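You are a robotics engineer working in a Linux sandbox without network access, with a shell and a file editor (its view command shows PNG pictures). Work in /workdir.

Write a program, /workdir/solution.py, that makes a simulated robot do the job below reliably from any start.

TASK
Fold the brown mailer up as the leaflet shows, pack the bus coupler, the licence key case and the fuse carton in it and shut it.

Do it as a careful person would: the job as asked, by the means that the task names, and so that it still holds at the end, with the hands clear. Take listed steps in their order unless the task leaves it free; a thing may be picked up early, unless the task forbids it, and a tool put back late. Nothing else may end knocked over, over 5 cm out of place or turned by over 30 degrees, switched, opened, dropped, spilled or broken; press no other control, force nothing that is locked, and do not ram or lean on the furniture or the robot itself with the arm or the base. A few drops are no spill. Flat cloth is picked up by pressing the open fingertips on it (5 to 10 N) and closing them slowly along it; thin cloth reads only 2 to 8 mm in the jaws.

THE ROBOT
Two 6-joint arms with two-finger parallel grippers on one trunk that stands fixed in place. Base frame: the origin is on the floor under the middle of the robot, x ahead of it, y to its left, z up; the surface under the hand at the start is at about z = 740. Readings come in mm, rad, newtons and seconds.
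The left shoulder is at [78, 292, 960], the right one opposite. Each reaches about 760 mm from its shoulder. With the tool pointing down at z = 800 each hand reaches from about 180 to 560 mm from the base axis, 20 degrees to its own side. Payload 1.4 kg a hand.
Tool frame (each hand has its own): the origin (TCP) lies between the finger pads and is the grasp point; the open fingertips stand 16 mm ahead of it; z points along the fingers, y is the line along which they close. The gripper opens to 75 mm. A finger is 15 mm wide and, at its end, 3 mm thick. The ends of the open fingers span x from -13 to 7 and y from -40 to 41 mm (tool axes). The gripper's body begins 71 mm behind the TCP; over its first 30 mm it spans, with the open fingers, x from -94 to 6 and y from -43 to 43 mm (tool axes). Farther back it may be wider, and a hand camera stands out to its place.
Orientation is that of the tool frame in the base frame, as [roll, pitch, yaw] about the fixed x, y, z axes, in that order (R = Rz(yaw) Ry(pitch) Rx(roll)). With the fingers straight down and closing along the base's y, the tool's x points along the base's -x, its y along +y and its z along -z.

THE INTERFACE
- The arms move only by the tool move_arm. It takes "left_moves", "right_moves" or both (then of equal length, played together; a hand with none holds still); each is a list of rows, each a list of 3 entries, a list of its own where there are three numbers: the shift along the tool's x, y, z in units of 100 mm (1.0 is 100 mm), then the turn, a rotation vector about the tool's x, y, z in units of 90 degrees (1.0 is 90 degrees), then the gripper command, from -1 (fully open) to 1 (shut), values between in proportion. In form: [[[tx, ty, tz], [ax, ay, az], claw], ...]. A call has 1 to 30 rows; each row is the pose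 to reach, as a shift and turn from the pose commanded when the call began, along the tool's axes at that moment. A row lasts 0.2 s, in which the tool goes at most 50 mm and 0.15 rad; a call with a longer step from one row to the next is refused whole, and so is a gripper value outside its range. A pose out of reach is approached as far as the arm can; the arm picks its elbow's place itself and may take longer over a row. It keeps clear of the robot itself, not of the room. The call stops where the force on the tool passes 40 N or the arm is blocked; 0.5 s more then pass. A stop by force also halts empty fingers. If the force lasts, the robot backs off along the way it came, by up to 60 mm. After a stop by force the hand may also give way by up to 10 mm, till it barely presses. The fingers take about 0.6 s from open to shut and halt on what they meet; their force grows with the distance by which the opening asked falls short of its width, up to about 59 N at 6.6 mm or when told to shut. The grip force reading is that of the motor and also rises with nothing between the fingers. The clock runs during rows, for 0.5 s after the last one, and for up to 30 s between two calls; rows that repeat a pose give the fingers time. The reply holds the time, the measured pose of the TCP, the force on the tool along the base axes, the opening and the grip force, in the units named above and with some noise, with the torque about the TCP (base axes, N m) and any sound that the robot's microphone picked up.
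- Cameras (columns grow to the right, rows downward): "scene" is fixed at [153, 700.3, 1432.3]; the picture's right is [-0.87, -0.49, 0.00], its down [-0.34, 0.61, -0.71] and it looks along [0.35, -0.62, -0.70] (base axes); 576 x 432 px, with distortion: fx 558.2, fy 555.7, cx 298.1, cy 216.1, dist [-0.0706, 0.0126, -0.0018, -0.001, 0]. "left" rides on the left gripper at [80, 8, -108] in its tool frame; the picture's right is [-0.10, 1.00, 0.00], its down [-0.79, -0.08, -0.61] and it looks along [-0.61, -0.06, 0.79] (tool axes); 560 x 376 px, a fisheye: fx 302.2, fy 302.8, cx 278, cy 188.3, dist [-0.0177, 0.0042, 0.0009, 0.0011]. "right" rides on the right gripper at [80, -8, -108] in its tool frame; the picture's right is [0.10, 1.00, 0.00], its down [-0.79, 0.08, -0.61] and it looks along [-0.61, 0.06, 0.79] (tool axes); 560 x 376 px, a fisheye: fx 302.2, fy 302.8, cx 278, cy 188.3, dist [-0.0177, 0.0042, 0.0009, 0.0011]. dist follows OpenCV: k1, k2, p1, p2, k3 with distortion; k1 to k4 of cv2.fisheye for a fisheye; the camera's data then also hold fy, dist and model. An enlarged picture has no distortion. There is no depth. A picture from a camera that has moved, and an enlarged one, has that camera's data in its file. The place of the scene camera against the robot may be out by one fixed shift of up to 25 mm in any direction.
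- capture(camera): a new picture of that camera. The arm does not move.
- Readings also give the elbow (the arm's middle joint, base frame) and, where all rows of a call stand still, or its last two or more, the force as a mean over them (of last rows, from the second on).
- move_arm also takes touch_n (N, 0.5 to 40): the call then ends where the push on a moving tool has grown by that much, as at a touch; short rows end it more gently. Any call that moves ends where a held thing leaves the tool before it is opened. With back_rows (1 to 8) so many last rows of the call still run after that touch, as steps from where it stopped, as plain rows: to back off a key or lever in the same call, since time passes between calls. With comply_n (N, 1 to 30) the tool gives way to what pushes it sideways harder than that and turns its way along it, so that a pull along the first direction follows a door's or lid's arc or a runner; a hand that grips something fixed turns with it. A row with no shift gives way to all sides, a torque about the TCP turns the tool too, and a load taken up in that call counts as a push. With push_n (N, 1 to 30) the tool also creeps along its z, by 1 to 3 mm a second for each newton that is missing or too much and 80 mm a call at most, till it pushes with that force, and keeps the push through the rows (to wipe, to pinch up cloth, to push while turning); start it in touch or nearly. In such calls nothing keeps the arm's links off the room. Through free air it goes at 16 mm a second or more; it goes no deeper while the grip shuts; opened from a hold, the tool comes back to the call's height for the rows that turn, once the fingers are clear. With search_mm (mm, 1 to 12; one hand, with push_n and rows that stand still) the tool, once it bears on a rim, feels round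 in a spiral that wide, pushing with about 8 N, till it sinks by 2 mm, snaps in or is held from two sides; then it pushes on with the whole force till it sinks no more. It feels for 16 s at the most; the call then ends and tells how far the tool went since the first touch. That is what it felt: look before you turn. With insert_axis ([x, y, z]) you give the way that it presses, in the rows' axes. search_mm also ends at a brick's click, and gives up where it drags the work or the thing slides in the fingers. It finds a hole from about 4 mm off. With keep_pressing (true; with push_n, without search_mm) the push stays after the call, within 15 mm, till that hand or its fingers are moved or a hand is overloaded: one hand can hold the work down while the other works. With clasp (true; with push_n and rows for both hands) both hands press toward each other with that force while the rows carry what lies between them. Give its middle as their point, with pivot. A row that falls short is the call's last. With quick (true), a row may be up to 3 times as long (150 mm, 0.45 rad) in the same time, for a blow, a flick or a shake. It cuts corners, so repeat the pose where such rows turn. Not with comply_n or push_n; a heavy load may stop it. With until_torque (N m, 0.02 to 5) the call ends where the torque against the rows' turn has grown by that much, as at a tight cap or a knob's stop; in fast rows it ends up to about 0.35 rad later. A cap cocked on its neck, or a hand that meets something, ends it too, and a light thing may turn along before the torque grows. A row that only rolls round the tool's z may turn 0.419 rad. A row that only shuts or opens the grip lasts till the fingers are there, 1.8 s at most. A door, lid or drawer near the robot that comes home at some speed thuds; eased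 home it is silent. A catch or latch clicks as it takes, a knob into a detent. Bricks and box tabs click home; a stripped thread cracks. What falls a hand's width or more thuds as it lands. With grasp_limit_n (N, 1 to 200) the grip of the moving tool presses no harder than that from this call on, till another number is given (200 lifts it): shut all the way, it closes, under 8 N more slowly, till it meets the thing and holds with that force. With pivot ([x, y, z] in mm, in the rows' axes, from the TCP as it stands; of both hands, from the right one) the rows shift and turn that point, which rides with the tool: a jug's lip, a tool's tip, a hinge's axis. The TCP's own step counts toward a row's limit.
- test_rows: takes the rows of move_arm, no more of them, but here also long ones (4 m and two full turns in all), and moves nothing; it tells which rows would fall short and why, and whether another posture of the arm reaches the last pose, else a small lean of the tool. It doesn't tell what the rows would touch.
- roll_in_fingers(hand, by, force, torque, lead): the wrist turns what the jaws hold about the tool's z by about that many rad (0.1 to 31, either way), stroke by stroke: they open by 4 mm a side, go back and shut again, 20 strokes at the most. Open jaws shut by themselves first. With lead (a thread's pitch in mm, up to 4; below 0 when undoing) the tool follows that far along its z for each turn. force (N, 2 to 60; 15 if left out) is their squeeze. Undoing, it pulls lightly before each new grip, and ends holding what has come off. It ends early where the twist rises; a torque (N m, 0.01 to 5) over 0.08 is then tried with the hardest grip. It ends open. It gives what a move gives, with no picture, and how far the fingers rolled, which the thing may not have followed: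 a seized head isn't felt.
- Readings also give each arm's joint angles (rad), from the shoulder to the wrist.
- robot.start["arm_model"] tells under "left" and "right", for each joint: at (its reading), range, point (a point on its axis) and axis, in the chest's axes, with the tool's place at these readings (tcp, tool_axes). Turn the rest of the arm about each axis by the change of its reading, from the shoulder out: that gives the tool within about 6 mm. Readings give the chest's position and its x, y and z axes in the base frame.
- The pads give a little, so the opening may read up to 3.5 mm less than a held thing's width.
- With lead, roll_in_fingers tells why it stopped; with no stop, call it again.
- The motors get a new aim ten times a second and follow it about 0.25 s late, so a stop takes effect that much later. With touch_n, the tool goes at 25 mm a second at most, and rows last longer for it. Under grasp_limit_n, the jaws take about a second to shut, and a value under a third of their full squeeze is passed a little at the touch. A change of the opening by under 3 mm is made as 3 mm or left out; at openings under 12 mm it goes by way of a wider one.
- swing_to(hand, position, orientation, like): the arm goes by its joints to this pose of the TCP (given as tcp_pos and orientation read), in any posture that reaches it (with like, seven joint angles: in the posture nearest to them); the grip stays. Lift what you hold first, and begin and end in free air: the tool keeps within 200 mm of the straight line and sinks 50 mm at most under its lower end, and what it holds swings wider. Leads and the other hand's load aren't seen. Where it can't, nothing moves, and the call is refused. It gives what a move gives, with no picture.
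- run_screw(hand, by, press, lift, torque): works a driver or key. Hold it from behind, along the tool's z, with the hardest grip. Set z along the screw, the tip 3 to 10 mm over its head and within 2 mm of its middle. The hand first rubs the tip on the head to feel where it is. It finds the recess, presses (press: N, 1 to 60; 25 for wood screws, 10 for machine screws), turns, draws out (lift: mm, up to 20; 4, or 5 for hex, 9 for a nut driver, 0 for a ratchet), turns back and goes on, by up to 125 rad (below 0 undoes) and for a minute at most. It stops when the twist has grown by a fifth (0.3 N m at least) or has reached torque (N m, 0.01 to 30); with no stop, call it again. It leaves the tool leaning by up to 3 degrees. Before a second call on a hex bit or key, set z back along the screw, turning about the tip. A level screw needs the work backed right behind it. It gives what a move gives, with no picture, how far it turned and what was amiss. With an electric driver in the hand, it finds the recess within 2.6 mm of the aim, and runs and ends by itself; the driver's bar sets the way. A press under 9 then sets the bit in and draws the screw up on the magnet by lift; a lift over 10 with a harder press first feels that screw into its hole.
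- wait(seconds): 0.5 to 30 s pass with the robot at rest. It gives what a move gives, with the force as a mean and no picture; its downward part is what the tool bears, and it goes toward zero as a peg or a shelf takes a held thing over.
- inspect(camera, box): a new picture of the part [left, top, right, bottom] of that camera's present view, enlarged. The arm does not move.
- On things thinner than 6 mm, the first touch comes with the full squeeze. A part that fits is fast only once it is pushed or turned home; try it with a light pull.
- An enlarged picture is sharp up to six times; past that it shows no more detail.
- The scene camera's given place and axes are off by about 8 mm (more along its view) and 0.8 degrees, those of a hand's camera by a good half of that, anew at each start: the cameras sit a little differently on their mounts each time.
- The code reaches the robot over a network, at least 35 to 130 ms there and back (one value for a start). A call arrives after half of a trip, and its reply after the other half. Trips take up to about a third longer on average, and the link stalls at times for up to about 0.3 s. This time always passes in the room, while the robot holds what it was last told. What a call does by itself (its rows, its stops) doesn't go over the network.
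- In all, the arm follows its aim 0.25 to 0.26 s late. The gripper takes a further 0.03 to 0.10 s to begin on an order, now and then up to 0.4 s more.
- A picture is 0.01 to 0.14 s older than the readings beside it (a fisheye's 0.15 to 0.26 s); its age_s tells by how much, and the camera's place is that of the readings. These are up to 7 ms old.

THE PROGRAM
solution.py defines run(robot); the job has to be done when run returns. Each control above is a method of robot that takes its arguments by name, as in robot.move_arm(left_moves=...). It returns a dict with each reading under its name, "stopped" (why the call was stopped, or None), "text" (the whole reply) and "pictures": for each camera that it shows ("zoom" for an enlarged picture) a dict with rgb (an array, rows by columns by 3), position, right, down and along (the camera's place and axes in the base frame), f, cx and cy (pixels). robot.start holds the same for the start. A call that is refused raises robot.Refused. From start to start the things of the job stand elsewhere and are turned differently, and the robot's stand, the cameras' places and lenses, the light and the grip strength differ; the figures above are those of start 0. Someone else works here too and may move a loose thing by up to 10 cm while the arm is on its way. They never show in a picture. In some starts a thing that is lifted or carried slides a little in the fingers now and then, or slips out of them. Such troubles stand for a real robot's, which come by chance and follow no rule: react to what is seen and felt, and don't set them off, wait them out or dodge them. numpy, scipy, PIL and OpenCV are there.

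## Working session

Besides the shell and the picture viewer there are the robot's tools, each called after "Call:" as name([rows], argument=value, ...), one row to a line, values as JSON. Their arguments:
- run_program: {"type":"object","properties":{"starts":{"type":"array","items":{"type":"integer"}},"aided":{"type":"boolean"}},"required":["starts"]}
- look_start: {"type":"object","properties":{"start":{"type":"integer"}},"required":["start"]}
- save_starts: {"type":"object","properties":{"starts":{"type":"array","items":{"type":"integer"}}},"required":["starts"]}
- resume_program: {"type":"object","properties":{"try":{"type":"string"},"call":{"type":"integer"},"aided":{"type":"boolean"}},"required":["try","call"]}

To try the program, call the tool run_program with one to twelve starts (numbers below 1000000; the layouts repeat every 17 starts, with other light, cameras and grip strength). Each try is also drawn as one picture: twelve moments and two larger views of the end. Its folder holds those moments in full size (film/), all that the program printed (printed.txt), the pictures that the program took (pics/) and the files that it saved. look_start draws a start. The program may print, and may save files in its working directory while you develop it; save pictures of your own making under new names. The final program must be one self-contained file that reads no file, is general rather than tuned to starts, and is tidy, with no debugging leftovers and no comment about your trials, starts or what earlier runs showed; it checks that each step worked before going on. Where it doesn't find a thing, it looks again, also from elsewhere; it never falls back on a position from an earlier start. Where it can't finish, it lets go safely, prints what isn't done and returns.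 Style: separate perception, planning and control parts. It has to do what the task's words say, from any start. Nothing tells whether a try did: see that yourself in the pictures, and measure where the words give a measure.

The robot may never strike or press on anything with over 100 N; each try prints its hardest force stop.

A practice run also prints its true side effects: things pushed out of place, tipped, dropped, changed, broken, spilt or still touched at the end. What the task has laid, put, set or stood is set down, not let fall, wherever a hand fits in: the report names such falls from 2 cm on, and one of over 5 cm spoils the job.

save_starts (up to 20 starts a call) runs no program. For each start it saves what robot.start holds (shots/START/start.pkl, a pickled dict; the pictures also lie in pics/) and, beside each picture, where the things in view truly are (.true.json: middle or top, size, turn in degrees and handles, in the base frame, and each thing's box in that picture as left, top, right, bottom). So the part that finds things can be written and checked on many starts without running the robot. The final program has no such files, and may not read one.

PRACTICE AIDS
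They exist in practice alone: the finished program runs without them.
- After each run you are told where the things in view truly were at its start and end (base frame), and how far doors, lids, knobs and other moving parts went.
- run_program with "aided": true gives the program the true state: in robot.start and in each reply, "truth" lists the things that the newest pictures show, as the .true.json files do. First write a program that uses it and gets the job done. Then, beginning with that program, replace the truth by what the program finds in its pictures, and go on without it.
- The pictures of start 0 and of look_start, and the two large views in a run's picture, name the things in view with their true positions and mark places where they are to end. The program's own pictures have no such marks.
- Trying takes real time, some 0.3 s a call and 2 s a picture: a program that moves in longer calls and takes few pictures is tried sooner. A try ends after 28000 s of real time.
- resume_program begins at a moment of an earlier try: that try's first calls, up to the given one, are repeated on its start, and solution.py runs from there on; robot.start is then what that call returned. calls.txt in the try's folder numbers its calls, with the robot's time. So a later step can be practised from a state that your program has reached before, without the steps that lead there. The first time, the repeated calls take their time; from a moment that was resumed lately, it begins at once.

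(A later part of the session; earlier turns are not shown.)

```bash
cd /workdir; cat src/a_base.py src/b_arm.py src/c_mailer.py
```

```text
"""Folds a roll-end mailer from its flat blank, packs three things in it and shuts it.

Parts: geometry, models of arm and mailer, perception, planning, control, and the job.
Lengths are in mm and angles in degrees, except for joint angles.
"""
from collections import namedtuple

import cv2
import numpy as np
from scipy.ndimage import gaussian_filter, map_coordinates
from scipy.spatial.transform import Rotation

HANDS = ("left", "right")
SIDE = {"left": 1, "right": -1}
OTHER = {"left": "right", "right": "left"}
TABLE_Z = 740.0


class Failure(Exception):
    """A step of the job could not be done."""


# ======================================================================================
# Geometry
# ======================================================================================

def vec(*values):
    return np.array(values, float)


def sind(angle):
    return np.sin(np.radians(angle))


def cosd(angle):
    return np.cos(np.radians(angle))


def rot_x(angle):
    c, s = cosd(angle), sind(angle)
    return np.array([[1, 0, 0], [0, c, -s], [0, s, c]])


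def rot_y(angle):
    c, s = cosd(angle), sind(angle)
    return np.array([[c, 0, s], [0, 1, 0], [-s, 0, c]])


def rot_z(angle):
    c, s = cosd(angle), sind(angle)
    return np.array([[c, -s, 0], [s, c, 0], [0, 0, 1]])


def from_rotvec(w):
    return cv2.Rodrigues(np.asarray(w, float))[0]


def to_rotvec(R):
    return Rotation.from_matrix(R).as_rotvec()


def wrap(angle, period=360.0):
    return (angle + period / 2) % period - period / 2


DOWN = np.diag([-1.0, 1.0, -1.0])

# The point between the fingertips, the tool's axes, the opening, and the force (N) to exert there.
Pose = namedtuple("Pose", "p R gap force", defaults=(0.0, np.zeros(3)))


def tool_axes(lean_x=0.0, lean_y=0.0, spin=0.0):
    """Fingers down, turned by spin about the vertical, the hand leaning toward +x and +y."""
    return rot_x(-lean_y) @ rot_y(lean_x) @ rot_z(spin) @ DOWN


class Frame:
    """A place and a heading on the table."""

    def __init__(self, x, y, yaw):
        self.x, self.y, self.yaw = float(x), float(y), float(wrap(yaw))
        self.origin = vec(x, y, TABLE_Z)
        self.R = rot_z(yaw)

    def __repr__(self):
        return f"({self.x:.1f}, {self.y:.1f}, {self.yaw:.1f} deg)"

    def turned(self, angle):
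        return Frame(self.x, self.y, self.yaw + angle)

    def to_world(self, points):
        return self.origin + np.asarray(points, float) @ self.R.T

    def to_local(self, points):
        return (np.asarray(points, float) - self.origin) @ self.R

    def pose(self, x, y, z, axes, gap=0.0, force=(0, 0, 0)):
        return Pose(self.to_world((x, y, z)), self.R @ axes, gap, self.R @ force)


WORLD = Frame(0, 0, 0)


# ======================================================================================
# Model of an arm
# ======================================================================================

JOINT_MIN = vec(-2.583, -1.536, 0.035, -1.536, 0.035, -2.059)
JOINT_MAX = vec(3.019, 2.059, 3.054, 1.536, 3.107, 2.059)
JOINT_STIFFNESS = 1000 * vec(80, 80, 80, 10, 10, 10)
UPPER_ARM = 264.0
FOREARM = vec(245, 0, 60)
WRIST_LINK = 74.0
TCP_TO_TIP = 16.0
WRIST_TO_TIP = vec(44, 0, 166.3 + TCP_TO_TIP)
MAX_GAP = 75.0


def shoulder(hand):
    return vec(60, 300 * SIDE[hand], 960)


def forward(hand, q):
    """Fingertip point and tool axes at the joint angles q."""
    s, a = SIDE[hand], np.degrees(q)
    R = rot_z(-s * a[0])
    p = shoulder(hand) + R @ vec(20, 0, 0)
    R = R @ rot_y(a[1])
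    p = p + R @ vec(0, 0, UPPER_ARM)
    R = R @ rot_y(a[2] - 90)
    p = p + R @ FOREARM
    R = R @ rot_y(a[3] - 90)
    p = p - R[:, 2] * WRIST_LINK
    R = R @ rot_x(s * (a[4] - 90)) @ rot_z(s * a[5]) @ DOWN
    return p + R @ WRIST_TO_TIP, R


def inverse(hand, p, R):
    """Joint angles for a fingertip pose, and the margin to the limits (negative: out of reach)."""
    s = SIDE[hand]
    wrist = p - R @ WRIST_TO_TIP - shoulder(hand)
    yaw = np.arctan2(wrist[1], wrist[0])
    M = rot_z(-np.degrees(yaw)) @ R @ DOWN
    pitch = np.arctan2(M[0, 2], M[2, 2])
    roll = -np.arcsin(np.clip(M[1, 2], -1, 1))
    spin = np.arctan2(M[1, 0], M[1, 1])
    out = np.hypot(wrist[0], wrist[1]) - 20 + WRIST_LINK * np.sin(pitch)
    up = wrist[2] + WRIST_LINK * np.cos(pitch)
    reach, lower = np.hypot(out, up), np.linalg.norm(FOREARM)
    bend = np.arccos(np.clip((reach**2 - UPPER_ARM**2 - lower**2) / (2 * UPPER_ARM * lower), -1, 1))
    q2 = np.arctan2(out, up) - np.arctan2(lower * np.sin(bend), UPPER_ARM + lower * np.cos(bend))
    q3 = bend + np.arctan2(FOREARM[2], FOREARM[0])
    q = vec(-s * yaw, q2, q3, pitch - q2 - q3 + np.pi, np.pi / 2 + s * roll, s * spin)
    return q, min(np.min(q - JOINT_MIN), np.min(JOINT_MAX - q), (UPPER_ARM + lower - reach) / 100)


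def give(hand, q):
    """How far each joint yields (rad) per newton at the fingertips."""
    tip = forward(hand, q)[0]
    levers = np.array([(forward(hand, q + 1e-4 * unit)[0] - tip) / 1e-4 for unit in np.eye(6)])
    return levers / JOINT_STIFFNESS[:, None]


class ArmModel:
    """How an arm and its camera truly lie against their readings.

    The errors are six joint offsets, a shift of the shoulder, and a shift and a turn of the camera.
    """
    SPREAD = vec(0.5, 0.3, 0.6, 2.5, 2.5, 3.0, 7, 3, 2, 4, 4, 5, 0.35, 0.35, 0.35)
    USUAL = vec(0, 0, 0.5, 0, 0, 0, 0, 0, 0, 0, 0, 0, 0, 0, 0)

    def __init__(self, hand, errors=None):
        self.hand = hand
        self.errors = self.USUAL.copy() if errors is None else errors

    def true_tip(self, p, R):
        q, _ = inverse(self.hand, p, R)
        p, R = forward(self.hand, q + np.radians(self.errors[:6]))
        return p + self.errors[6:9], R

    def joints_for(self, pose):
        """The joint angles to command for a true pose and its force, and their margin."""
        q, margin = inverse(self.hand, pose.p - self.errors[6:9], pose.R)
        if pose.force.any():
            q = q + give(self.hand, q) @ pose.force
        q = q - np.radians(self.errors[:6])
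        return q, min(margin, inverse(self.hand, *forward(self.hand, q))[1], *(q - JOINT_MIN), *(JOINT_MAX - q))

    def reaches(self, pose, margin=0.06):
        return self.joints_for(pose)[1] > margin

    def true_camera(self, tip, camera):
        """True place and axes of the camera, from those read and the fingertip pose read."""
        p, R = self.true_tip(*tip)
        place = tip[1].T @ (camera[0] - tip[0]) + self.errors[9:12]
        return p + R @ place, R @ from_rotvec(np.radians(self.errors[12:])) @ tip[1].T @ camera[1]


# ======================================================================================
# Model of the mailer
# ======================================================================================
# Its frame lies under the middle of the base: x toward the lid, y along the front wall, z up.

CARD = 3.0
BASE_X, BASE_Y = 51.5, 88.3
WALL = 70.0
EAR_Y = 85.0
TOP_Y, INNER_Y, FLAP_END = 159.3, 166.0, 232.5
LID_X, TUCK_X, TUCK_END = 122.9, 222.0, 284.0
WING_Y = 77.0

Panel = namedtuple("Panel", "parent hinge axis outline")


def mirrored(half):
    """An outline that is symmetric in y, from its half at positive y."""
    return [*half, *[(x, -y) for x, y in half[::-1] if y != 0]]


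def make_panels():
    notch = [(-111, 0), (-114, 7.5), (-121.5, 10.5)]
    panels = {
        "base": Panel(None, None, None, mirrored([(-BASE_X, BASE_Y), (BASE_X, BASE_Y)])),
        "front": Panel("base", (-BASE_X, 0), (0, 1), mirrored([*notch, (-121.5, EAR_Y), (-BASE_X, EAR_Y)])),
        "back": Panel("base", (BASE_X, 0), (0, -1), mirrored([(BASE_X, EAR_Y), (LID_X, EAR_Y)])),
        "lid": Panel("back", (LID_X, 0), (0, -1), mirrored([(LID_X, WING_Y), (TUCK_X, WING_Y)])),
        "tuck": Panel("lid", (TUCK_X, 0), (0, -1),
                      mirrored([(TUCK_X, 72), (262, 72), (273, 69), (281, 61), (TUCK_END, 50)])),
    }
    ear = [(53.8, EAR_Y), (53.8, 127.5), (57.5, 131), (104, 131), (118.5, 106.5), (119.5, EAR_Y)]
    wing = [(123.5, WING_Y), (125.5, 89), (131, 103), (141, 117), (153, 128), (165, 137.5), (192, 137.5),
            (213, WING_Y)]
    flaps = {
        "front ear": ("front", EAR_Y, [(-x, y) for x, y in ear]),
        "back ear": ("back", EAR_Y, ear),
        "wing": ("lid", WING_Y, wing),
        "outer": ("base", BASE_Y, [(-52.5, BASE_Y), (-52.5, TOP_Y), (52.5, TOP_Y), (52.5, BASE_Y)]),
        "top": ("{} outer", TOP_Y, [(-48.5, TOP_Y), (-48.3, INNER_Y), (48.3, INNER_Y), (48.5, TOP_Y)]),
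        "inner": ("{} top", INNER_Y, [(-48.3, INNER_Y), (-45.5, FLAP_END), (-10, FLAP_END), (-8, 235.5),
                                      (8, 235.5), (10, FLAP_END), (45.5, FLAP_END), (48.3, INNER_Y)]),
    }
    for hand, s in SIDE.items():
        for name, (parent, hinge, outline) in flaps.items():
            panels[f"{hand} {name}"] = Panel(parent.format(hand), (0, s * hinge), (s, 0),
                                             [(x, s * y) for x, y in outline])
    return panels


PANELS = make_panels()


def fold(angles):
    """For each panel, the turn and shift that take it from the flat blank to these crease angles."""
    places = {}
    for name, panel in PANELS.items():
        if panel.parent is None:
            places[name] = np.eye(3), np.zeros(3)
            continue
        R, t = places[panel.parent]
        turn = from_rotvec(np.radians(angles.get(name, 0.0)) * vec(*panel.axis, 0))
        hinge = vec(*panel.hinge, CARD / 2)
        places[name] = R @ turn, t + R @ (hinge - turn @ hinge)
    return places


def crease_moment(length, angle):
    """The moment (N mm) that it takes to fold a fresh crease on at angle."""
    return 1.1 * length * np.radians(min(angle, 0.4 * angle + 8))


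def rim_points(outline, spacing):
    """Points along an outline, clear of its corners, with the outward normal at each."""
    corners = np.array(outline, float)
    ahead = np.roll(corners, -1, axis=0)
    sense = np.sign(np.sum(corners[:, 0] * ahead[:, 1] - corners[:, 1] * ahead[:, 0]))
    points, normals = [], []
    for a, b in zip(corners, ahead):
        length = np.linalg.norm(b - a)
        if length > 9:
            count = max(1, int((length - 6) / spacing))
            along = (b - a) / length
            points += [a + along * (3 + (length - 6) * (i + 0.5) / count) for i in range(count)]
            normals += [sense * vec(along[1], -along[0])] * count
    return np.array(points), np.array(normals)


def inside(outline, points):
    """Which of the points lie inside an outline."""
    corners = np.array(outline, float)
    result = np.zeros(len(points), bool)
    for a, b in zip(corners, np.roll(corners, -1, axis=0)):
        if a[1] != b[1]:
            crossing = a[0] + (points[:, 1] - a[1]) * (b[0] - a[0]) / (b[1] - a[1])
            result ^= ((a[1] > points[:, 1]) != (b[1] > points[:, 1])) & (points[:, 0] < crossing)
    return result


def on_blank(points):
    return np.any([inside(panel.outline, points) for panel in PANELS.values()], axis=0)


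def blank_rim():
    """Points on the upper rim of the flat blank, with outward normals."""
    points, normals = map(np.vstack, zip(*[rim_points(panel.outline, 4) for panel in PANELS.values()]))
    free = ~on_blank(points + 2 * normals) & ~on_blank(points + 6 * normals)
    return (np.column_stack([points[free], np.full(free.sum(), CARD)]),
            np.column_stack([normals[free], np.zeros(free.sum())]))


BLANK_RIM = blank_rim()
```

```bash
cd /workdir; cat src/d_vision.py src/f_control.py
```

```text
# ======================================================================================
# Perception
# ======================================================================================

class View:
    """A picture of a hand camera: where the camera was, and what its colours tell."""

    def __init__(self, picture, model, tip):
        self.hand, self.tip = model.hand, tip
        axes = np.column_stack([picture["right"], picture["down"], picture["along"]])
        self.read = vec(*picture["position"]), Rotation.from_matrix(axes).as_matrix()
        self.p, self.R = model.true_camera(tip, self.read)
        self.focal = vec(picture["f"], picture["fy"])
        self.centre = vec(picture["cx"], picture["cy"])
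        self.bend = [*picture["dist"][::-1], 1.0]
        self._sort_colours(picture["rgb"])

    def _sort_colours(self, rgb):
        """The gripper's grey body at the lower rim of the picture tells what is neutral."""
        smooth = gaussian_filter(rgb.astype(np.float32), (0.6, 0.6, 0)) + 4
        self.height, self.width = smooth.shape[:2]
        body = smooth[-32:-6, self.width // 2 - 50:self.width // 2 + 50].reshape(-1, 3)
        self.rgb = smooth / np.exp(np.median(np.log(body / body[:, 1:2]), axis=0)).astype(np.float32)
        log = np.log(self.rgb)
        self.red, self.yellow = log[..., 0] - log[..., 1], log[..., 1] - log[..., 2]
        light = self.rgb.mean(axis=2)
        self.light = light / np.percentile(light, 75)
        self.card = (ramp(self.red, 0.0, 0.09) * ramp(self.yellow, 0.08, 0.16) * ramp(self.yellow, 0.75, 0.55)
                     * ramp(self.light, 0.2, 0.35))
        self.table = ramp(self.red, -0.03, -0.1) * ramp(self.yellow, 0.04, 0.12) * ramp(self.red, -0.36, -0.28)
        grey = (np.abs(self.red) < 0.09) & (np.abs(self.yellow) < 0.11) & (self.light < 0.62)
        grey = cv2.morphologyEx(grey.astype(np.uint8), cv2.MORPH_OPEN, np.ones((5, 5)))
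        self.hidden = cv2.dilate(grey, np.ones((7, 7))).astype(np.float32)

    def project(self, points, camera=None):
        p, R = camera or (self.p, self.R)
        q = (np.asarray(points) - p) @ R
        radius = np.hypot(q[..., 0], q[..., 1]) + 1e-9
        angle = np.minimum(np.arctan2(radius, q[..., 2]), 1.5)
        return self.centre + self.focal * q[..., :2] * (angle * np.polyval(self.bend, angle**2) / radius)[..., None]

    def shows(self, pixels, margin=4):
        return np.all((pixels >= margin) & (pixels < vec(self.width, self.height) - margin - 1), axis=-1)

    @staticmethod
    def sample(image, pixels, order=1):
        return map_coordinates(image, [pixels[..., 1], pixels[..., 0]], order=order, mode="nearest")


def ramp(values, zero, one):
    return np.clip((values - zero) / (one - zero), 0, 1)


class TableMap:
    """A grid over the table: rows along x, columns along y."""

    def __init__(self, cell, x_range=(0, 900), y_range=(-620, 620)):
        self.cell = cell
        x, y = np.meshgrid(np.arange(*x_range, cell), np.arange(*y_range, cell), indexing="ij")
        self.points = np.stack([x, y, np.full(x.shape, TABLE_Z)], axis=-1)

    def paint(self, view, image, height=0.0):
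        """A layer of a picture laid on the table, and which cells the picture shows."""
        pixels = view.project(self.points + vec(0, 0, height))
        seen = view.shows(pixels) & (view.sample(view.hidden, pixels, 0) == 0)
        return view.sample(image, pixels), seen


def search_blank(views):
    """The rough place of the flat blank: the best match of its shape to the card in the pictures."""
    grid = TableMap(8.0)
    evidence = np.zeros(grid.points.shape[:2], np.float32)
    for view in views:
        card, seen = grid.paint(view, view.card)
        evidence += seen * (2 * card - 1)
    offsets = TableMap(grid.cell, (-328, 329), (-328, 329)).points
    best = (-np.inf, None)
    for yaw in range(0, 360, 4):
        local = (offsets @ rot_z(yaw))[..., :2]
        shape = on_blank(local.reshape(-1, 2)).reshape(local.shape[:2]).astype(np.float32)
        score = cv2.filter2D(evidence, -1, 2 * shape - cv2.dilate(shape, np.ones((9, 9))),
                             borderType=cv2.BORDER_CONSTANT)
        at = np.unravel_index(np.argmax(score), score.shape)
        if score[at] > best[0]:
            best = score[at], Frame(*grid.points[at][:2], yaw)
    return best[1]


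def find_rim(view, pixels, outward, reach):
    """Near each pixel, the place where card ends in the outward direction, and whether it does."""
    steps = np.arange(-reach - 2, reach + 2.01, 0.5)
    lines = pixels[:, None] + steps[None, :, None] * outward[:, None]
    card = view.sample(view.card, lines)
    drop = edge = card[:, :-8] - card[:, 8:]
    if reach <= 4:
        red = view.sample(view.rgb[..., 0], lines)
        edge = (red[:, 3:-5] - red[:, 5:-3]) * (drop > 0.3)
    rows, at = np.arange(len(pixels)), np.clip(np.argmax(edge, axis=1), 1, edge.shape[1] - 2)
    before, peak, after = edge[rows, at - 1], edge[rows, at], edge[rows, at + 1]
    shift = steps[4:-4][at] + 0.5 * np.clip((before - after) / (2 * (before - 2 * peak + after) - 1e-9), -1, 1)
    found = pixels + shift[:, None] * outward
    return found, view.shows(found) & (drop[rows, at] > 0.4) & (view.sample(view.hidden, found, 0) == 0)


def pixel_normals(view, points, normals, camera=None):
    """Pixels of points on level rims, and the direction across the rim at each."""
    pixels = view.project(points, camera)
    along = view.project(points + np.cross((0, 0, 1), normals), camera) - pixels
    across = along[:, ::-1] * (1, -1) / (np.linalg.norm(along, axis=1, keepdims=True) + 1e-9)
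    return pixels, across * np.sign(np.sum(across * (view.project(points + normals, camera) - pixels), 1))[:, None]


def robust_step(residuals, size, scale, damping):
    """One Gauss-Newton step from zero that gives little weight to residuals beyond scale."""
    r = residuals(np.zeros(size))
    J = np.column_stack([(residuals(0.1 * unit) - r) / 0.1 for unit in np.eye(size)])
    weights = 1 / (1 + (r / scale)**2)
    return -np.linalg.solve(J.T @ (J * weights[:, None]) + damping * np.eye(size), J.T @ (weights * r))


Sighting = namedtuple("Sighting", "hand tip read p R")


def sight_blank(view, guess):
    """The camera's place and axes in the frame of the flat blank; None if its outline doesn't fit."""
    points, normals = BLANK_RIM
    p, R = guess.to_local(view.p), guess.R.T @ view.R
    for reach in (30, 24, 16, 10, 6, 4, 3, 3):
        pixels, across = pixel_normals(view, points, normals, (p, R))
        found, good = find_rim(view, pixels, across, reach)
        if good.sum() < 60:
            return None

        def misses(x):
            camera = p + x[:3], from_rotvec(x[3:] / 200) @ R
            return np.sum((view.project(points[good], camera) - found[good]) * across[good], axis=1)

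        for _ in range(4):
            x = robust_step(misses, 6, max(0.5, reach / 4), 0.3 if reach > 6 else 0.02)
            p, R = p + x[:3], from_rotvec(x[3:] / 200) @ R
    close = np.sum(np.abs(misses(np.zeros(6))) < 0.7)
    open_to_view = np.sum(view.shows(pixels) & (view.sample(view.hidden, pixels, 0) == 0))
    return Sighting(view.hand, view.tip, view.read, p, R) if close > max(70, 0.55 * open_to_view) else None


def blank_frame(view, sighting):
    """Where the blank lies by one picture."""
    R = view.R @ sighting.R.T
    yaw = np.degrees(np.arctan2(R[1, 0] - R[0, 1], R[0, 0] + R[1, 1]))
    return Frame(*(view.p - R @ sighting.p)[:2], yaw)


def calibrate(groups, frames, touches):
    """The arm models and blank frames that explain what was seen and felt.

    There is one group of sightings for each frame; a touch is a hand, its pose read and the true height.
    """
    count = len(ArmModel.SPREAD)

    def unpack(x):
        models = {hand: ArmModel(hand, ArmModel.USUAL + ArmModel.SPREAD * x[i * count:(i + 1) * count])
                  for i, hand in enumerate(HANDS)}
        moves = x[2 * count:].reshape(-1, 3)
        return models, [Frame(f.x + m[0], f.y + m[1], f.yaw + m[2]) for f, m in zip(frames, moves)]

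    def misses(x):
        models, placed = unpack(x)
        result = [x[:2 * count], [(models[hand].true_tip(*tip)[0][2] - z) / 0.6 for hand, tip, z in touches]]
        for group, frame in zip(groups, placed):
            for seen in group:
                p, R = models[seen.hand].true_camera(seen.tip, seen.read)
                turn = to_rotvec(frame.R @ seen.R @ R.T)
                result += [(frame.to_world(seen.p) - p + np.cross(turn, 200 * R[:, 2])) / 0.7, np.degrees(turn) / 0.15]
        return np.concatenate(result)

    x = np.zeros(2 * count + 3 * len(frames))
    for scale in (100, 100, 4, 3):
        x = x + robust_step(lambda step: misses(x + step), len(x), scale, 1e-4)
    return unpack(x)


# ======================================================================================
# Control
# ======================================================================================

class Stopped(Failure):
    """The robot ended a move by itself."""


class Slipped(Stopped):
    """The jaws closed in on what they held."""


class Arms:
    """Moves the fingertips along paths that are given in true coordinates."""
    ROWS_PER_CALL = 30

    def __init__(self, robot):
        self.robot = robot
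        self.reply = robot.start
        self.models = {hand: ArmModel(hand) for hand in HANDS}
        self.sent = {hand: self.read_tip(hand) for hand in HANDS}
        self.aims = {hand: self.tip(hand) for hand in HANDS}
        self.heard = ""

    def adopt(self, models):
        self.models = models
        self.aims = {hand: Pose(*models[hand].true_tip(*self.sent[hand]), self.aims[hand].gap) for hand in HANDS}

    def read_tip(self, hand):
        R = Rotation.from_euler("xyz", self.reply[hand + "_orientation"]).as_matrix()
        return vec(*self.reply[hand + "_tcp_pos"]) + TCP_TO_TIP * R[:, 2], R

    def opening(self, hand):
        return float(np.clip(self.reply[hand + "_gripper_width"], 0, MAX_GAP))

    def tip(self, hand):
        """Where the fingertips are."""
        return Pose(*self.models[hand].true_tip(*self.read_tip(hand)), self.opening(hand))

    def push(self, hand):
        """The force that the fingertips exert, judged by how far the joints have yielded."""
        q = inverse(hand, *self.read_tip(hand))[0]
        return np.linalg.lstsq(give(hand, q), inverse(hand, *self.sent[hand])[0] - q, rcond=None)[0]

    def look(self, hand):
        picture = self.robot.capture(camera=hand)["pictures"][hand]
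        return View(picture, self.models[hand], self.read_tip(hand))

    def wait(self, seconds):
        self.reply = self.robot.wait(seconds=seconds)

    def move(self, step=30.0, turn=7.0, rest=0, squeeze=None, **paths):
        """Straight through the poses given for each hand, by step mm and turn degrees a row."""
        paths = {hand: [path] if isinstance(path, Pose) else path for hand, path in paths.items()}
        options = {"grasp_limit_n": squeeze} if squeeze else {}
        self._play({hand: self._subdivide(hand, path, step, turn) for hand, path in paths.items()}, rest, **options)
        self.aims.update({hand: path[-1] for hand, path in paths.items()})

    def swing(self, rest=0, **goals):
        """To a pose by the joints: for long ways through free air."""
        rows = {}
        for hand, goal in goals.items():
            start, end = inverse(hand, *self.sent[hand])[0], self._joints(hand, goal)
            fine = [forward(hand, q) for q in np.linspace(start, end, 21)]
            longest = max(max(np.linalg.norm(a[0] - b[0]) / 38, np.linalg.norm(to_rotvec(a[1].T @ b[1])) / 0.135)
                          for a, b in zip(fine, fine[1:]))
            count = max(1, int(np.ceil(20 * longest)))
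            rows[hand] = [Pose(*forward(hand, q), goal.gap) for q in np.linspace(start, end, count + 1)[1:]]
        self._play(rows, rest)
        self.aims.update(goals)

    def settle(self, hand, pose, tolerance=1.5):
        """Takes out what the soft joints leave between a pose in free air and the fingertips."""
        for _ in range(2):
            miss = pose.p - self.tip(hand).p
            if np.linalg.norm(miss) < tolerance or np.linalg.norm(miss) > 12:
                return
            self.move(**{hand: pose._replace(p=self.aims[hand].p + miss)})

    def follow(self, hand, path, limit=25.0):
        """Along a path against a load: each pose is commanded beyond itself by what the fingertips lagged so far."""
        lead = np.zeros(3)
        for pose in path:
            self.move(step=10, **{hand: shifted(pose, lead)})
            lead = lead + pose.p - self.tip(hand).p
            lead = lead * limit / max(limit, np.linalg.norm(lead))

    def _joints(self, hand, pose):
        q, margin = self.models[hand].joints_for(pose)
        if margin < 0.015:
            raise Failure(f"the {hand} hand does not reach {np.round(pose.p)}")
        return q

    def _subdivide(self, hand, path, step, turn):
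        rows, start = [], self.aims[hand]
        for end in path:
            w = to_rotvec(start.R.T @ end.R)
            first, last = (forward(hand, self._joints(hand, pose)) for pose in (start, end))
            count = int(np.ceil(max(np.linalg.norm(last[0] - first[0]) / step,
                                    np.degrees(np.linalg.norm(to_rotvec(first[1].T @ last[1]))) / turn, 1)))
            for t in np.arange(1, count + 1) / count:
                pose = Pose(start.p + t * (end.p - start.p), start.R @ from_rotvec(t * w),
                            start.gap + t * (end.gap - start.gap), start.force + t * (end.force - start.force))
                rows.append(Pose(*forward(hand, self._joints(hand, pose)), pose.gap))
            start = end
        return rows

    def _play(self, rows, rest, **options):
        count = max(len(path) for path in rows.values()) + rest
        rows = {hand: path + path[-1:] * (count - len(path)) for hand, path in rows.items()}
        for first in range(0, count, self.ROWS_PER_CALL):
            part = {hand: path[first:first + self.ROWS_PER_CALL] for hand, path in rows.items()}
            moves = {hand + "_moves": [self._row(hand, pose) for pose in path] for hand, path in part.items()}
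            self.reply = self.robot.move_arm(**moves, **options)
            self.heard += self.reply["text"]
            self.sent.update({hand: path[-1][:2] for hand, path in part.items()})
            if self.reply["stopped"] or "out of reach" in self.reply["text"]:
                self.sent = {hand: self.read_tip(hand) for hand in HANDS}
                self.adopt(self.models)
                reason = self.reply["stopped"] or "a pose was out of reach"
                raise (Slipped if "left the tool" in reason else Stopped)(reason)

    def _row(self, hand, pose):
        p, R = self.sent[hand]
        shift = R.T @ (pose.p - TCP_TO_TIP * pose.R[:, 2] - p + TCP_TO_TIP * R[:, 2])
        claw = float(np.clip(1 - 2 * pose.gap / MAX_GAP, -1, 1))
        return [(shift / 100).tolist(), (to_rotvec(R.T @ pose.R) / (np.pi / 2)).tolist(), claw]
```

```bash
cd /workdir; cat src/e_plan.py
```

```text
# ======================================================================================
# Planning
# ======================================================================================

TABLE_FRICTION = 0.55
DRAG_RADIUS = 105.0
LIFTING_CORNER = (3, 10, -10)


def home_pose(hand, gap=0.0):
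    return WORLD.pose(260, 330 * SIDE[hand], 235, DOWN, gap)


def survey_pose(hand, x=300, y=220, inward=0):
    s = SIDE[hand]
    return WORLD.pose(x, s * y, 290, tool_axes(-15, s * inward, -s * 90))


def calibration_poses(hand, blank):
    """Views of the blank in which the wrist is turned in many ways."""
    s = SIDE[hand]
    centre = Frame(np.clip(blank.x, 350, 420), s * np.clip(s * blank.y, 0, 100), 0)
    views = [(0, 60, 170, 0, 0, -90), (0, 130, 130, 10, 25, -45), (-20, 90, 120, -22, 20, -50),
             (-60, 0, 130, -22, 0, 0), (-60, 30, 190, -8, 0, 0), (-40, 90, 100, 0, 48, 0), (-10, 20, 130, -10, 35, 70)]
    return [centre.pose(x, s * y, z, tool_axes(lean_x, s * lean_y, s * spin))
            for x, y, z, lean_x, lean_y, spin in views]


def overview_pose(hand, box):
    """A view of the whole mailer from this hand's side."""
    s = SIDE[hand]
    return WORLD.pose(min(box.x - 20, 400), s * max(s * box.y + 90, 70), 215, tool_axes(-14, 0, -s * 80))


def backed_off(pose, distance):
    return pose._replace(p=pose.p - distance * pose.R[:, 2])


def shifted(pose, shift):
    return pose._replace(p=pose.p + shift)


def raised(pose, height):
    return shifted(pose, vec(0, 0, height))


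def pressing(pose, down):
    return pose._replace(force=pose.force - vec(0, 0, down))


def at_height(pose, height):
    return raised(pose, TABLE_Z + height - pose.p[2])


def between(start, end, share):
    return Frame(*(start.origin + share * (end.origin - start.origin))[:2], start.yaw + share * wrap(end.yaw - start.yaw))


def drag_poses(grip, height):
    """Both hands' fingertips on opposite sides of a frame's origin."""
    poses = {}
    for hand, s in SIDE.items():
        tip = grip.to_world((0, s * DRAG_RADIUS, height))
        out = tip[:2] - shoulder(hand)[:2]
        lean = np.clip((np.linalg.norm(out) - 400) * 0.2, 0, 38)
        poses[hand] = Pose(tip, tool_axes(-lean, s * 20))
    return poses


def drag_stroke(start, end, down=4.0):
    """Paths on which the fingertips, pressing on the blank, slide it from one frame to another."""
    steps = [drag_poses(between(start, end, t), CARD) for t in np.linspace(0, 1, 9)]
    paths = {}
    for hand in HANDS:
        ways = np.gradient([step[hand].p for step in steps], axis=0)
        paths[hand] = [step[hand]._replace(force=down * (TABLE_FRICTION * way / np.linalg.norm(way) - vec(0, 0, 1)))
                       for step, way in zip(steps, ways)]
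    return paths


class Flap:
    """Fingertip poses at a flap that reaches out toward a hand, hinged at a distance from the middle."""

    def __init__(self, hand, frame, hinge, length, width, along=0.0, preload=3.2):
        self.hand, self.s, self.frame = hand, SIDE[hand], frame
        self.hinge, self.length, self.width, self.along, self.preload = hinge, length, width, along, preload

    def at(self, out, up, lean, inward=0.0, upward=0.0):
        axes = tool_axes(np.interp(lean, (45, 70), (-10, -22)), self.s * lean)
        return self.frame.pose(self.along, self.s * (self.hinge + out), up, axes, 0.0, (0, -self.s * inward, upward))

    def around(self, radius, angle, lean, behind=0.0, onward=0.0, endwise=0.0):
        """On the outer face of the flap when it stands at angle, pushing it onward and toward its hinge."""
        c, s = cosd(angle), sind(angle)
        return self.at(radius * c + behind * s, CARD / 2 + radius * s - behind * c, lean,
                       onward * s + endwise * c, onward * c - endwise * s)

    def cornered(self, pose, lean, tilt, spin):
        """The pose with the fingertips tilted and spun, so that one of their corners leads."""
        return pose._replace(R=self.frame.R @ tool_axes(tilt, self.s * lean, self.s * spin))

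    def locate(self, pose):
        """Distance out from the hinge and height of a pose."""
        local = self.frame.to_local(pose.p)
        return self.s * local[1] - self.hinge, local[2]



class Ear:
    """Fingertip poses low on the outer face of an ear; end is 1 for the back wall and -1 for the front wall."""
    HEIGHT = 13.0

    def __init__(self, hand, box, end, wall_angle):
        self.box, self.s, self.end = box, SIDE[hand], end
        self.inward = vec(-end * sind(wall_angle), 0, cosd(wall_angle))
        self.foot = vec(end * (BASE_X + self.HEIGHT * cosd(wall_angle)), self.s * EAR_Y, CARD / 2 + self.HEIGHT)
        self.axes = tool_axes(-32, self.s * 55) if end > 0 else tool_axes(-10, self.s * 48)

    def behind(self, angle, share=1.0):
        """Past the right angle the fingertips slide outward on the ear, which keeps them from bending its wall back."""
        side = vec(0, self.s, 0)
        along, onward = cosd(angle) * side + sind(angle) * self.inward, cosd(angle) * self.inward - sind(angle) * side
        radius = np.interp(angle, (0, 30, 90, 120, 145), (41, 35, 23, 27, 37))
        clearance = CARD / 2 + 2 + 6 * abs(cosd(angle))
        push = share * np.interp(angle, (0, 20, 90, 135, 150), (0, 1.0, 2.6, 2.2, 5.5 if self.end > 0 else 2.6))
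        force = push * (onward + np.interp(angle, (80, 130, 150), (0, 0.8, 0.45)) * along)
        return self.box.pose(*(self.foot + radius * along - clearance * onward), self.axes, 0.0, force)


def behind_back(hand, box, angle, radius=50):
    """The fingertips, coming from the side, on the outer face of the back wall when it stands at angle."""
    s, c, n = SIDE[hand], cosd(angle), sind(angle)
    push = np.interp(angle, (75, 98), (0, 2.6))
    return box.pose(BASE_X + radius * c + 8 * n, s * 62, CARD / 2 + radius * n - 8 * c, tool_axes(2, s * 63), 0.0,
                    (-push * n, 0, push * c))


def tilted(pose, box, hand, angle):
    """Where a pose goes when the mailer is tilted about the foot of one side, so that this hand's side rises."""
    turn = from_rotvec(np.radians(angle) * SIDE[hand] * box.R[:, 0])
    foot = box.to_world((0, -SIDE[hand] * BASE_Y, 0))
    return pose._replace(p=foot + turn @ (pose.p - foot) + vec(0, 0, 4), R=turn @ pose.R)


def straddle(hand, box, outer, inner, along=-15.0, force=(0, 0)):
    """The open jaws with their tips at two points (out from the middle, up) of a side wall's cross-section."""
    s, outer, inner = SIDE[hand], vec(*outer), vec(*inner)
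    (out, up), span = (outer + inner) / 2, outer - inner
    axes = tool_axes(-25, s * np.degrees(np.arctan2(-span[1], span[0])))
    return box.pose(along, s * out, up, axes, min(np.linalg.norm(span), MAX_GAP), (0, s * force[0], force[1]))


def wall_pinch(hand, box, up, gap, down=0.0, out=85.0):
    """The jaws across a side wall, leaning so far that the palm can come down on the wall's top."""
    s = SIDE[hand]
    return box.pose(28, s * out, up, tool_axes(-44, -s * 2), gap, (0, 0, -down))


def front_grip(hand, box, out, along, up, gap, down=0.0):
    """The jaws across the front wall, out from its upright place and along it toward the hand's side."""
    s = SIDE[hand]
    return box.pose(-BASE_X - out, s * along, up, rot_y(-2) @ rot_z(-s * 90) @ tool_axes(-28), gap, (0, 0, -down))


def item_grip(frame, lean, up, gap, down=0.0):
    """The jaws across a thing that lies along the frame's x axis; the hand leans toward -x, where its camera is."""
    return frame.pose(0, 0, up + 6 * sind(lean), tool_axes(-lean), gap, (0, 0, -down))


def lid_clamp(hand, box, out, gap):
    """The jaws, coming from the side over the flat wing, across the upright lid."""
    s = SIDE[hand]
    return box.pose(BASE_X, s * out, 125, tool_axes(0, s * 65, -s * 90), gap)


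def behind_wing(hand, box, angle, share=1.0):
    """One fingertip on the outer face of a wing; from the right angle on, the other one backs the lid."""
    s, c, n, radius = SIDE[hand], cosd(angle), sind(angle), 42.0
    clearance = CARD / 2 + np.interp(angle, (0, 90, 130), (5, 6, 2))
    x, y = BASE_X - radius * n + clearance * c, WING_Y + radius * c + clearance * n
    gap = np.interp(angle, (0, 90, 110), (52, 52, 0)) + ramp(angle, 90, 110) * (BASE_X + CARD / 2 - x)
    push = share * crease_moment(90, angle) / radius
    force = (-push * max(c, 0), -s * push * n, 0)
    return box.pose(x + gap / 2, s * y, 128, tool_axes(np.interp(angle, (0, 130), (-6, 6)), s * 56, s * 90), gap, force)


def lid_section(lid, tuck, radius, clearance):
    """The lid's free edge and a point off the tuck flap's outer face, as (x, z), and the normal of that face."""
    edge = vec(BASE_X, CARD / 2 + LID_X - BASE_X) + (TUCK_X - LID_X) * vec(-sind(lid), cosd(lid))
    along, normal = vec(-sind(lid + tuck), cosd(lid + tuck)), vec(cosd(lid + tuck), sind(lid + tuck))
    return edge, edge + radius * along + (CARD / 2 + clearance) * normal, normal


def behind_tuck(hand, box, angle, share=1.0, radius=48.0):
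    """The fingertips on the outer face of the tuck flap while the lid stands upright."""
    s = SIDE[hand]
    _, (x, z), normal = lid_section(0, angle, radius, 4)
    push = -share * crease_moment(144, angle) / radius * normal
    axes = rot_y(np.interp(angle, (30, 100), (0, -20))) @ tool_axes(0, s * 45, -s * 90)
    return box.pose(x, s * 40, z, axes, 0.0, (push[0], 0, push[1]))


def corner_pinch(hand, box, lid, tuck, lean, slack=0.0, radius=40.0):
    """One fingertip on the tuck flap and the other, but for some slack, on the lid."""
    s = SIDE[hand]
    edge, front, _ = lid_section(lid, tuck, radius, 2)
    across, normal = vec(cosd(lean), -sind(lean)), vec(cosd(lid), sind(lid))
    gap = min((CARD / 2 + (edge - front) @ normal) / (across @ normal) + slack, MAX_GAP)
    x, z = front + gap / 2 * across
    return box.pose(x, s * 20, z, rot_y(lean) @ tool_axes(0, s * 25, -s * 90), gap, (0, 0, -np.interp(tuck, (60, 105), (0, 3))))


def on_lid(hand, box, lid, above=0.0, down=0.0):
    """The fingertips on the lid, near its free edge."""
    s = SIDE[hand]
    edge, _, _ = lid_section(lid, 0, 0, 0)
    x, z = edge - 24 * vec(-sind(lid), cosd(lid)) + (CARD / 2 + 2) * vec(cosd(lid), sind(lid))
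    return box.pose(x, s * 48, z + above, tool_axes(-10, s * 48), 0.0, (0, 0, -down))
```

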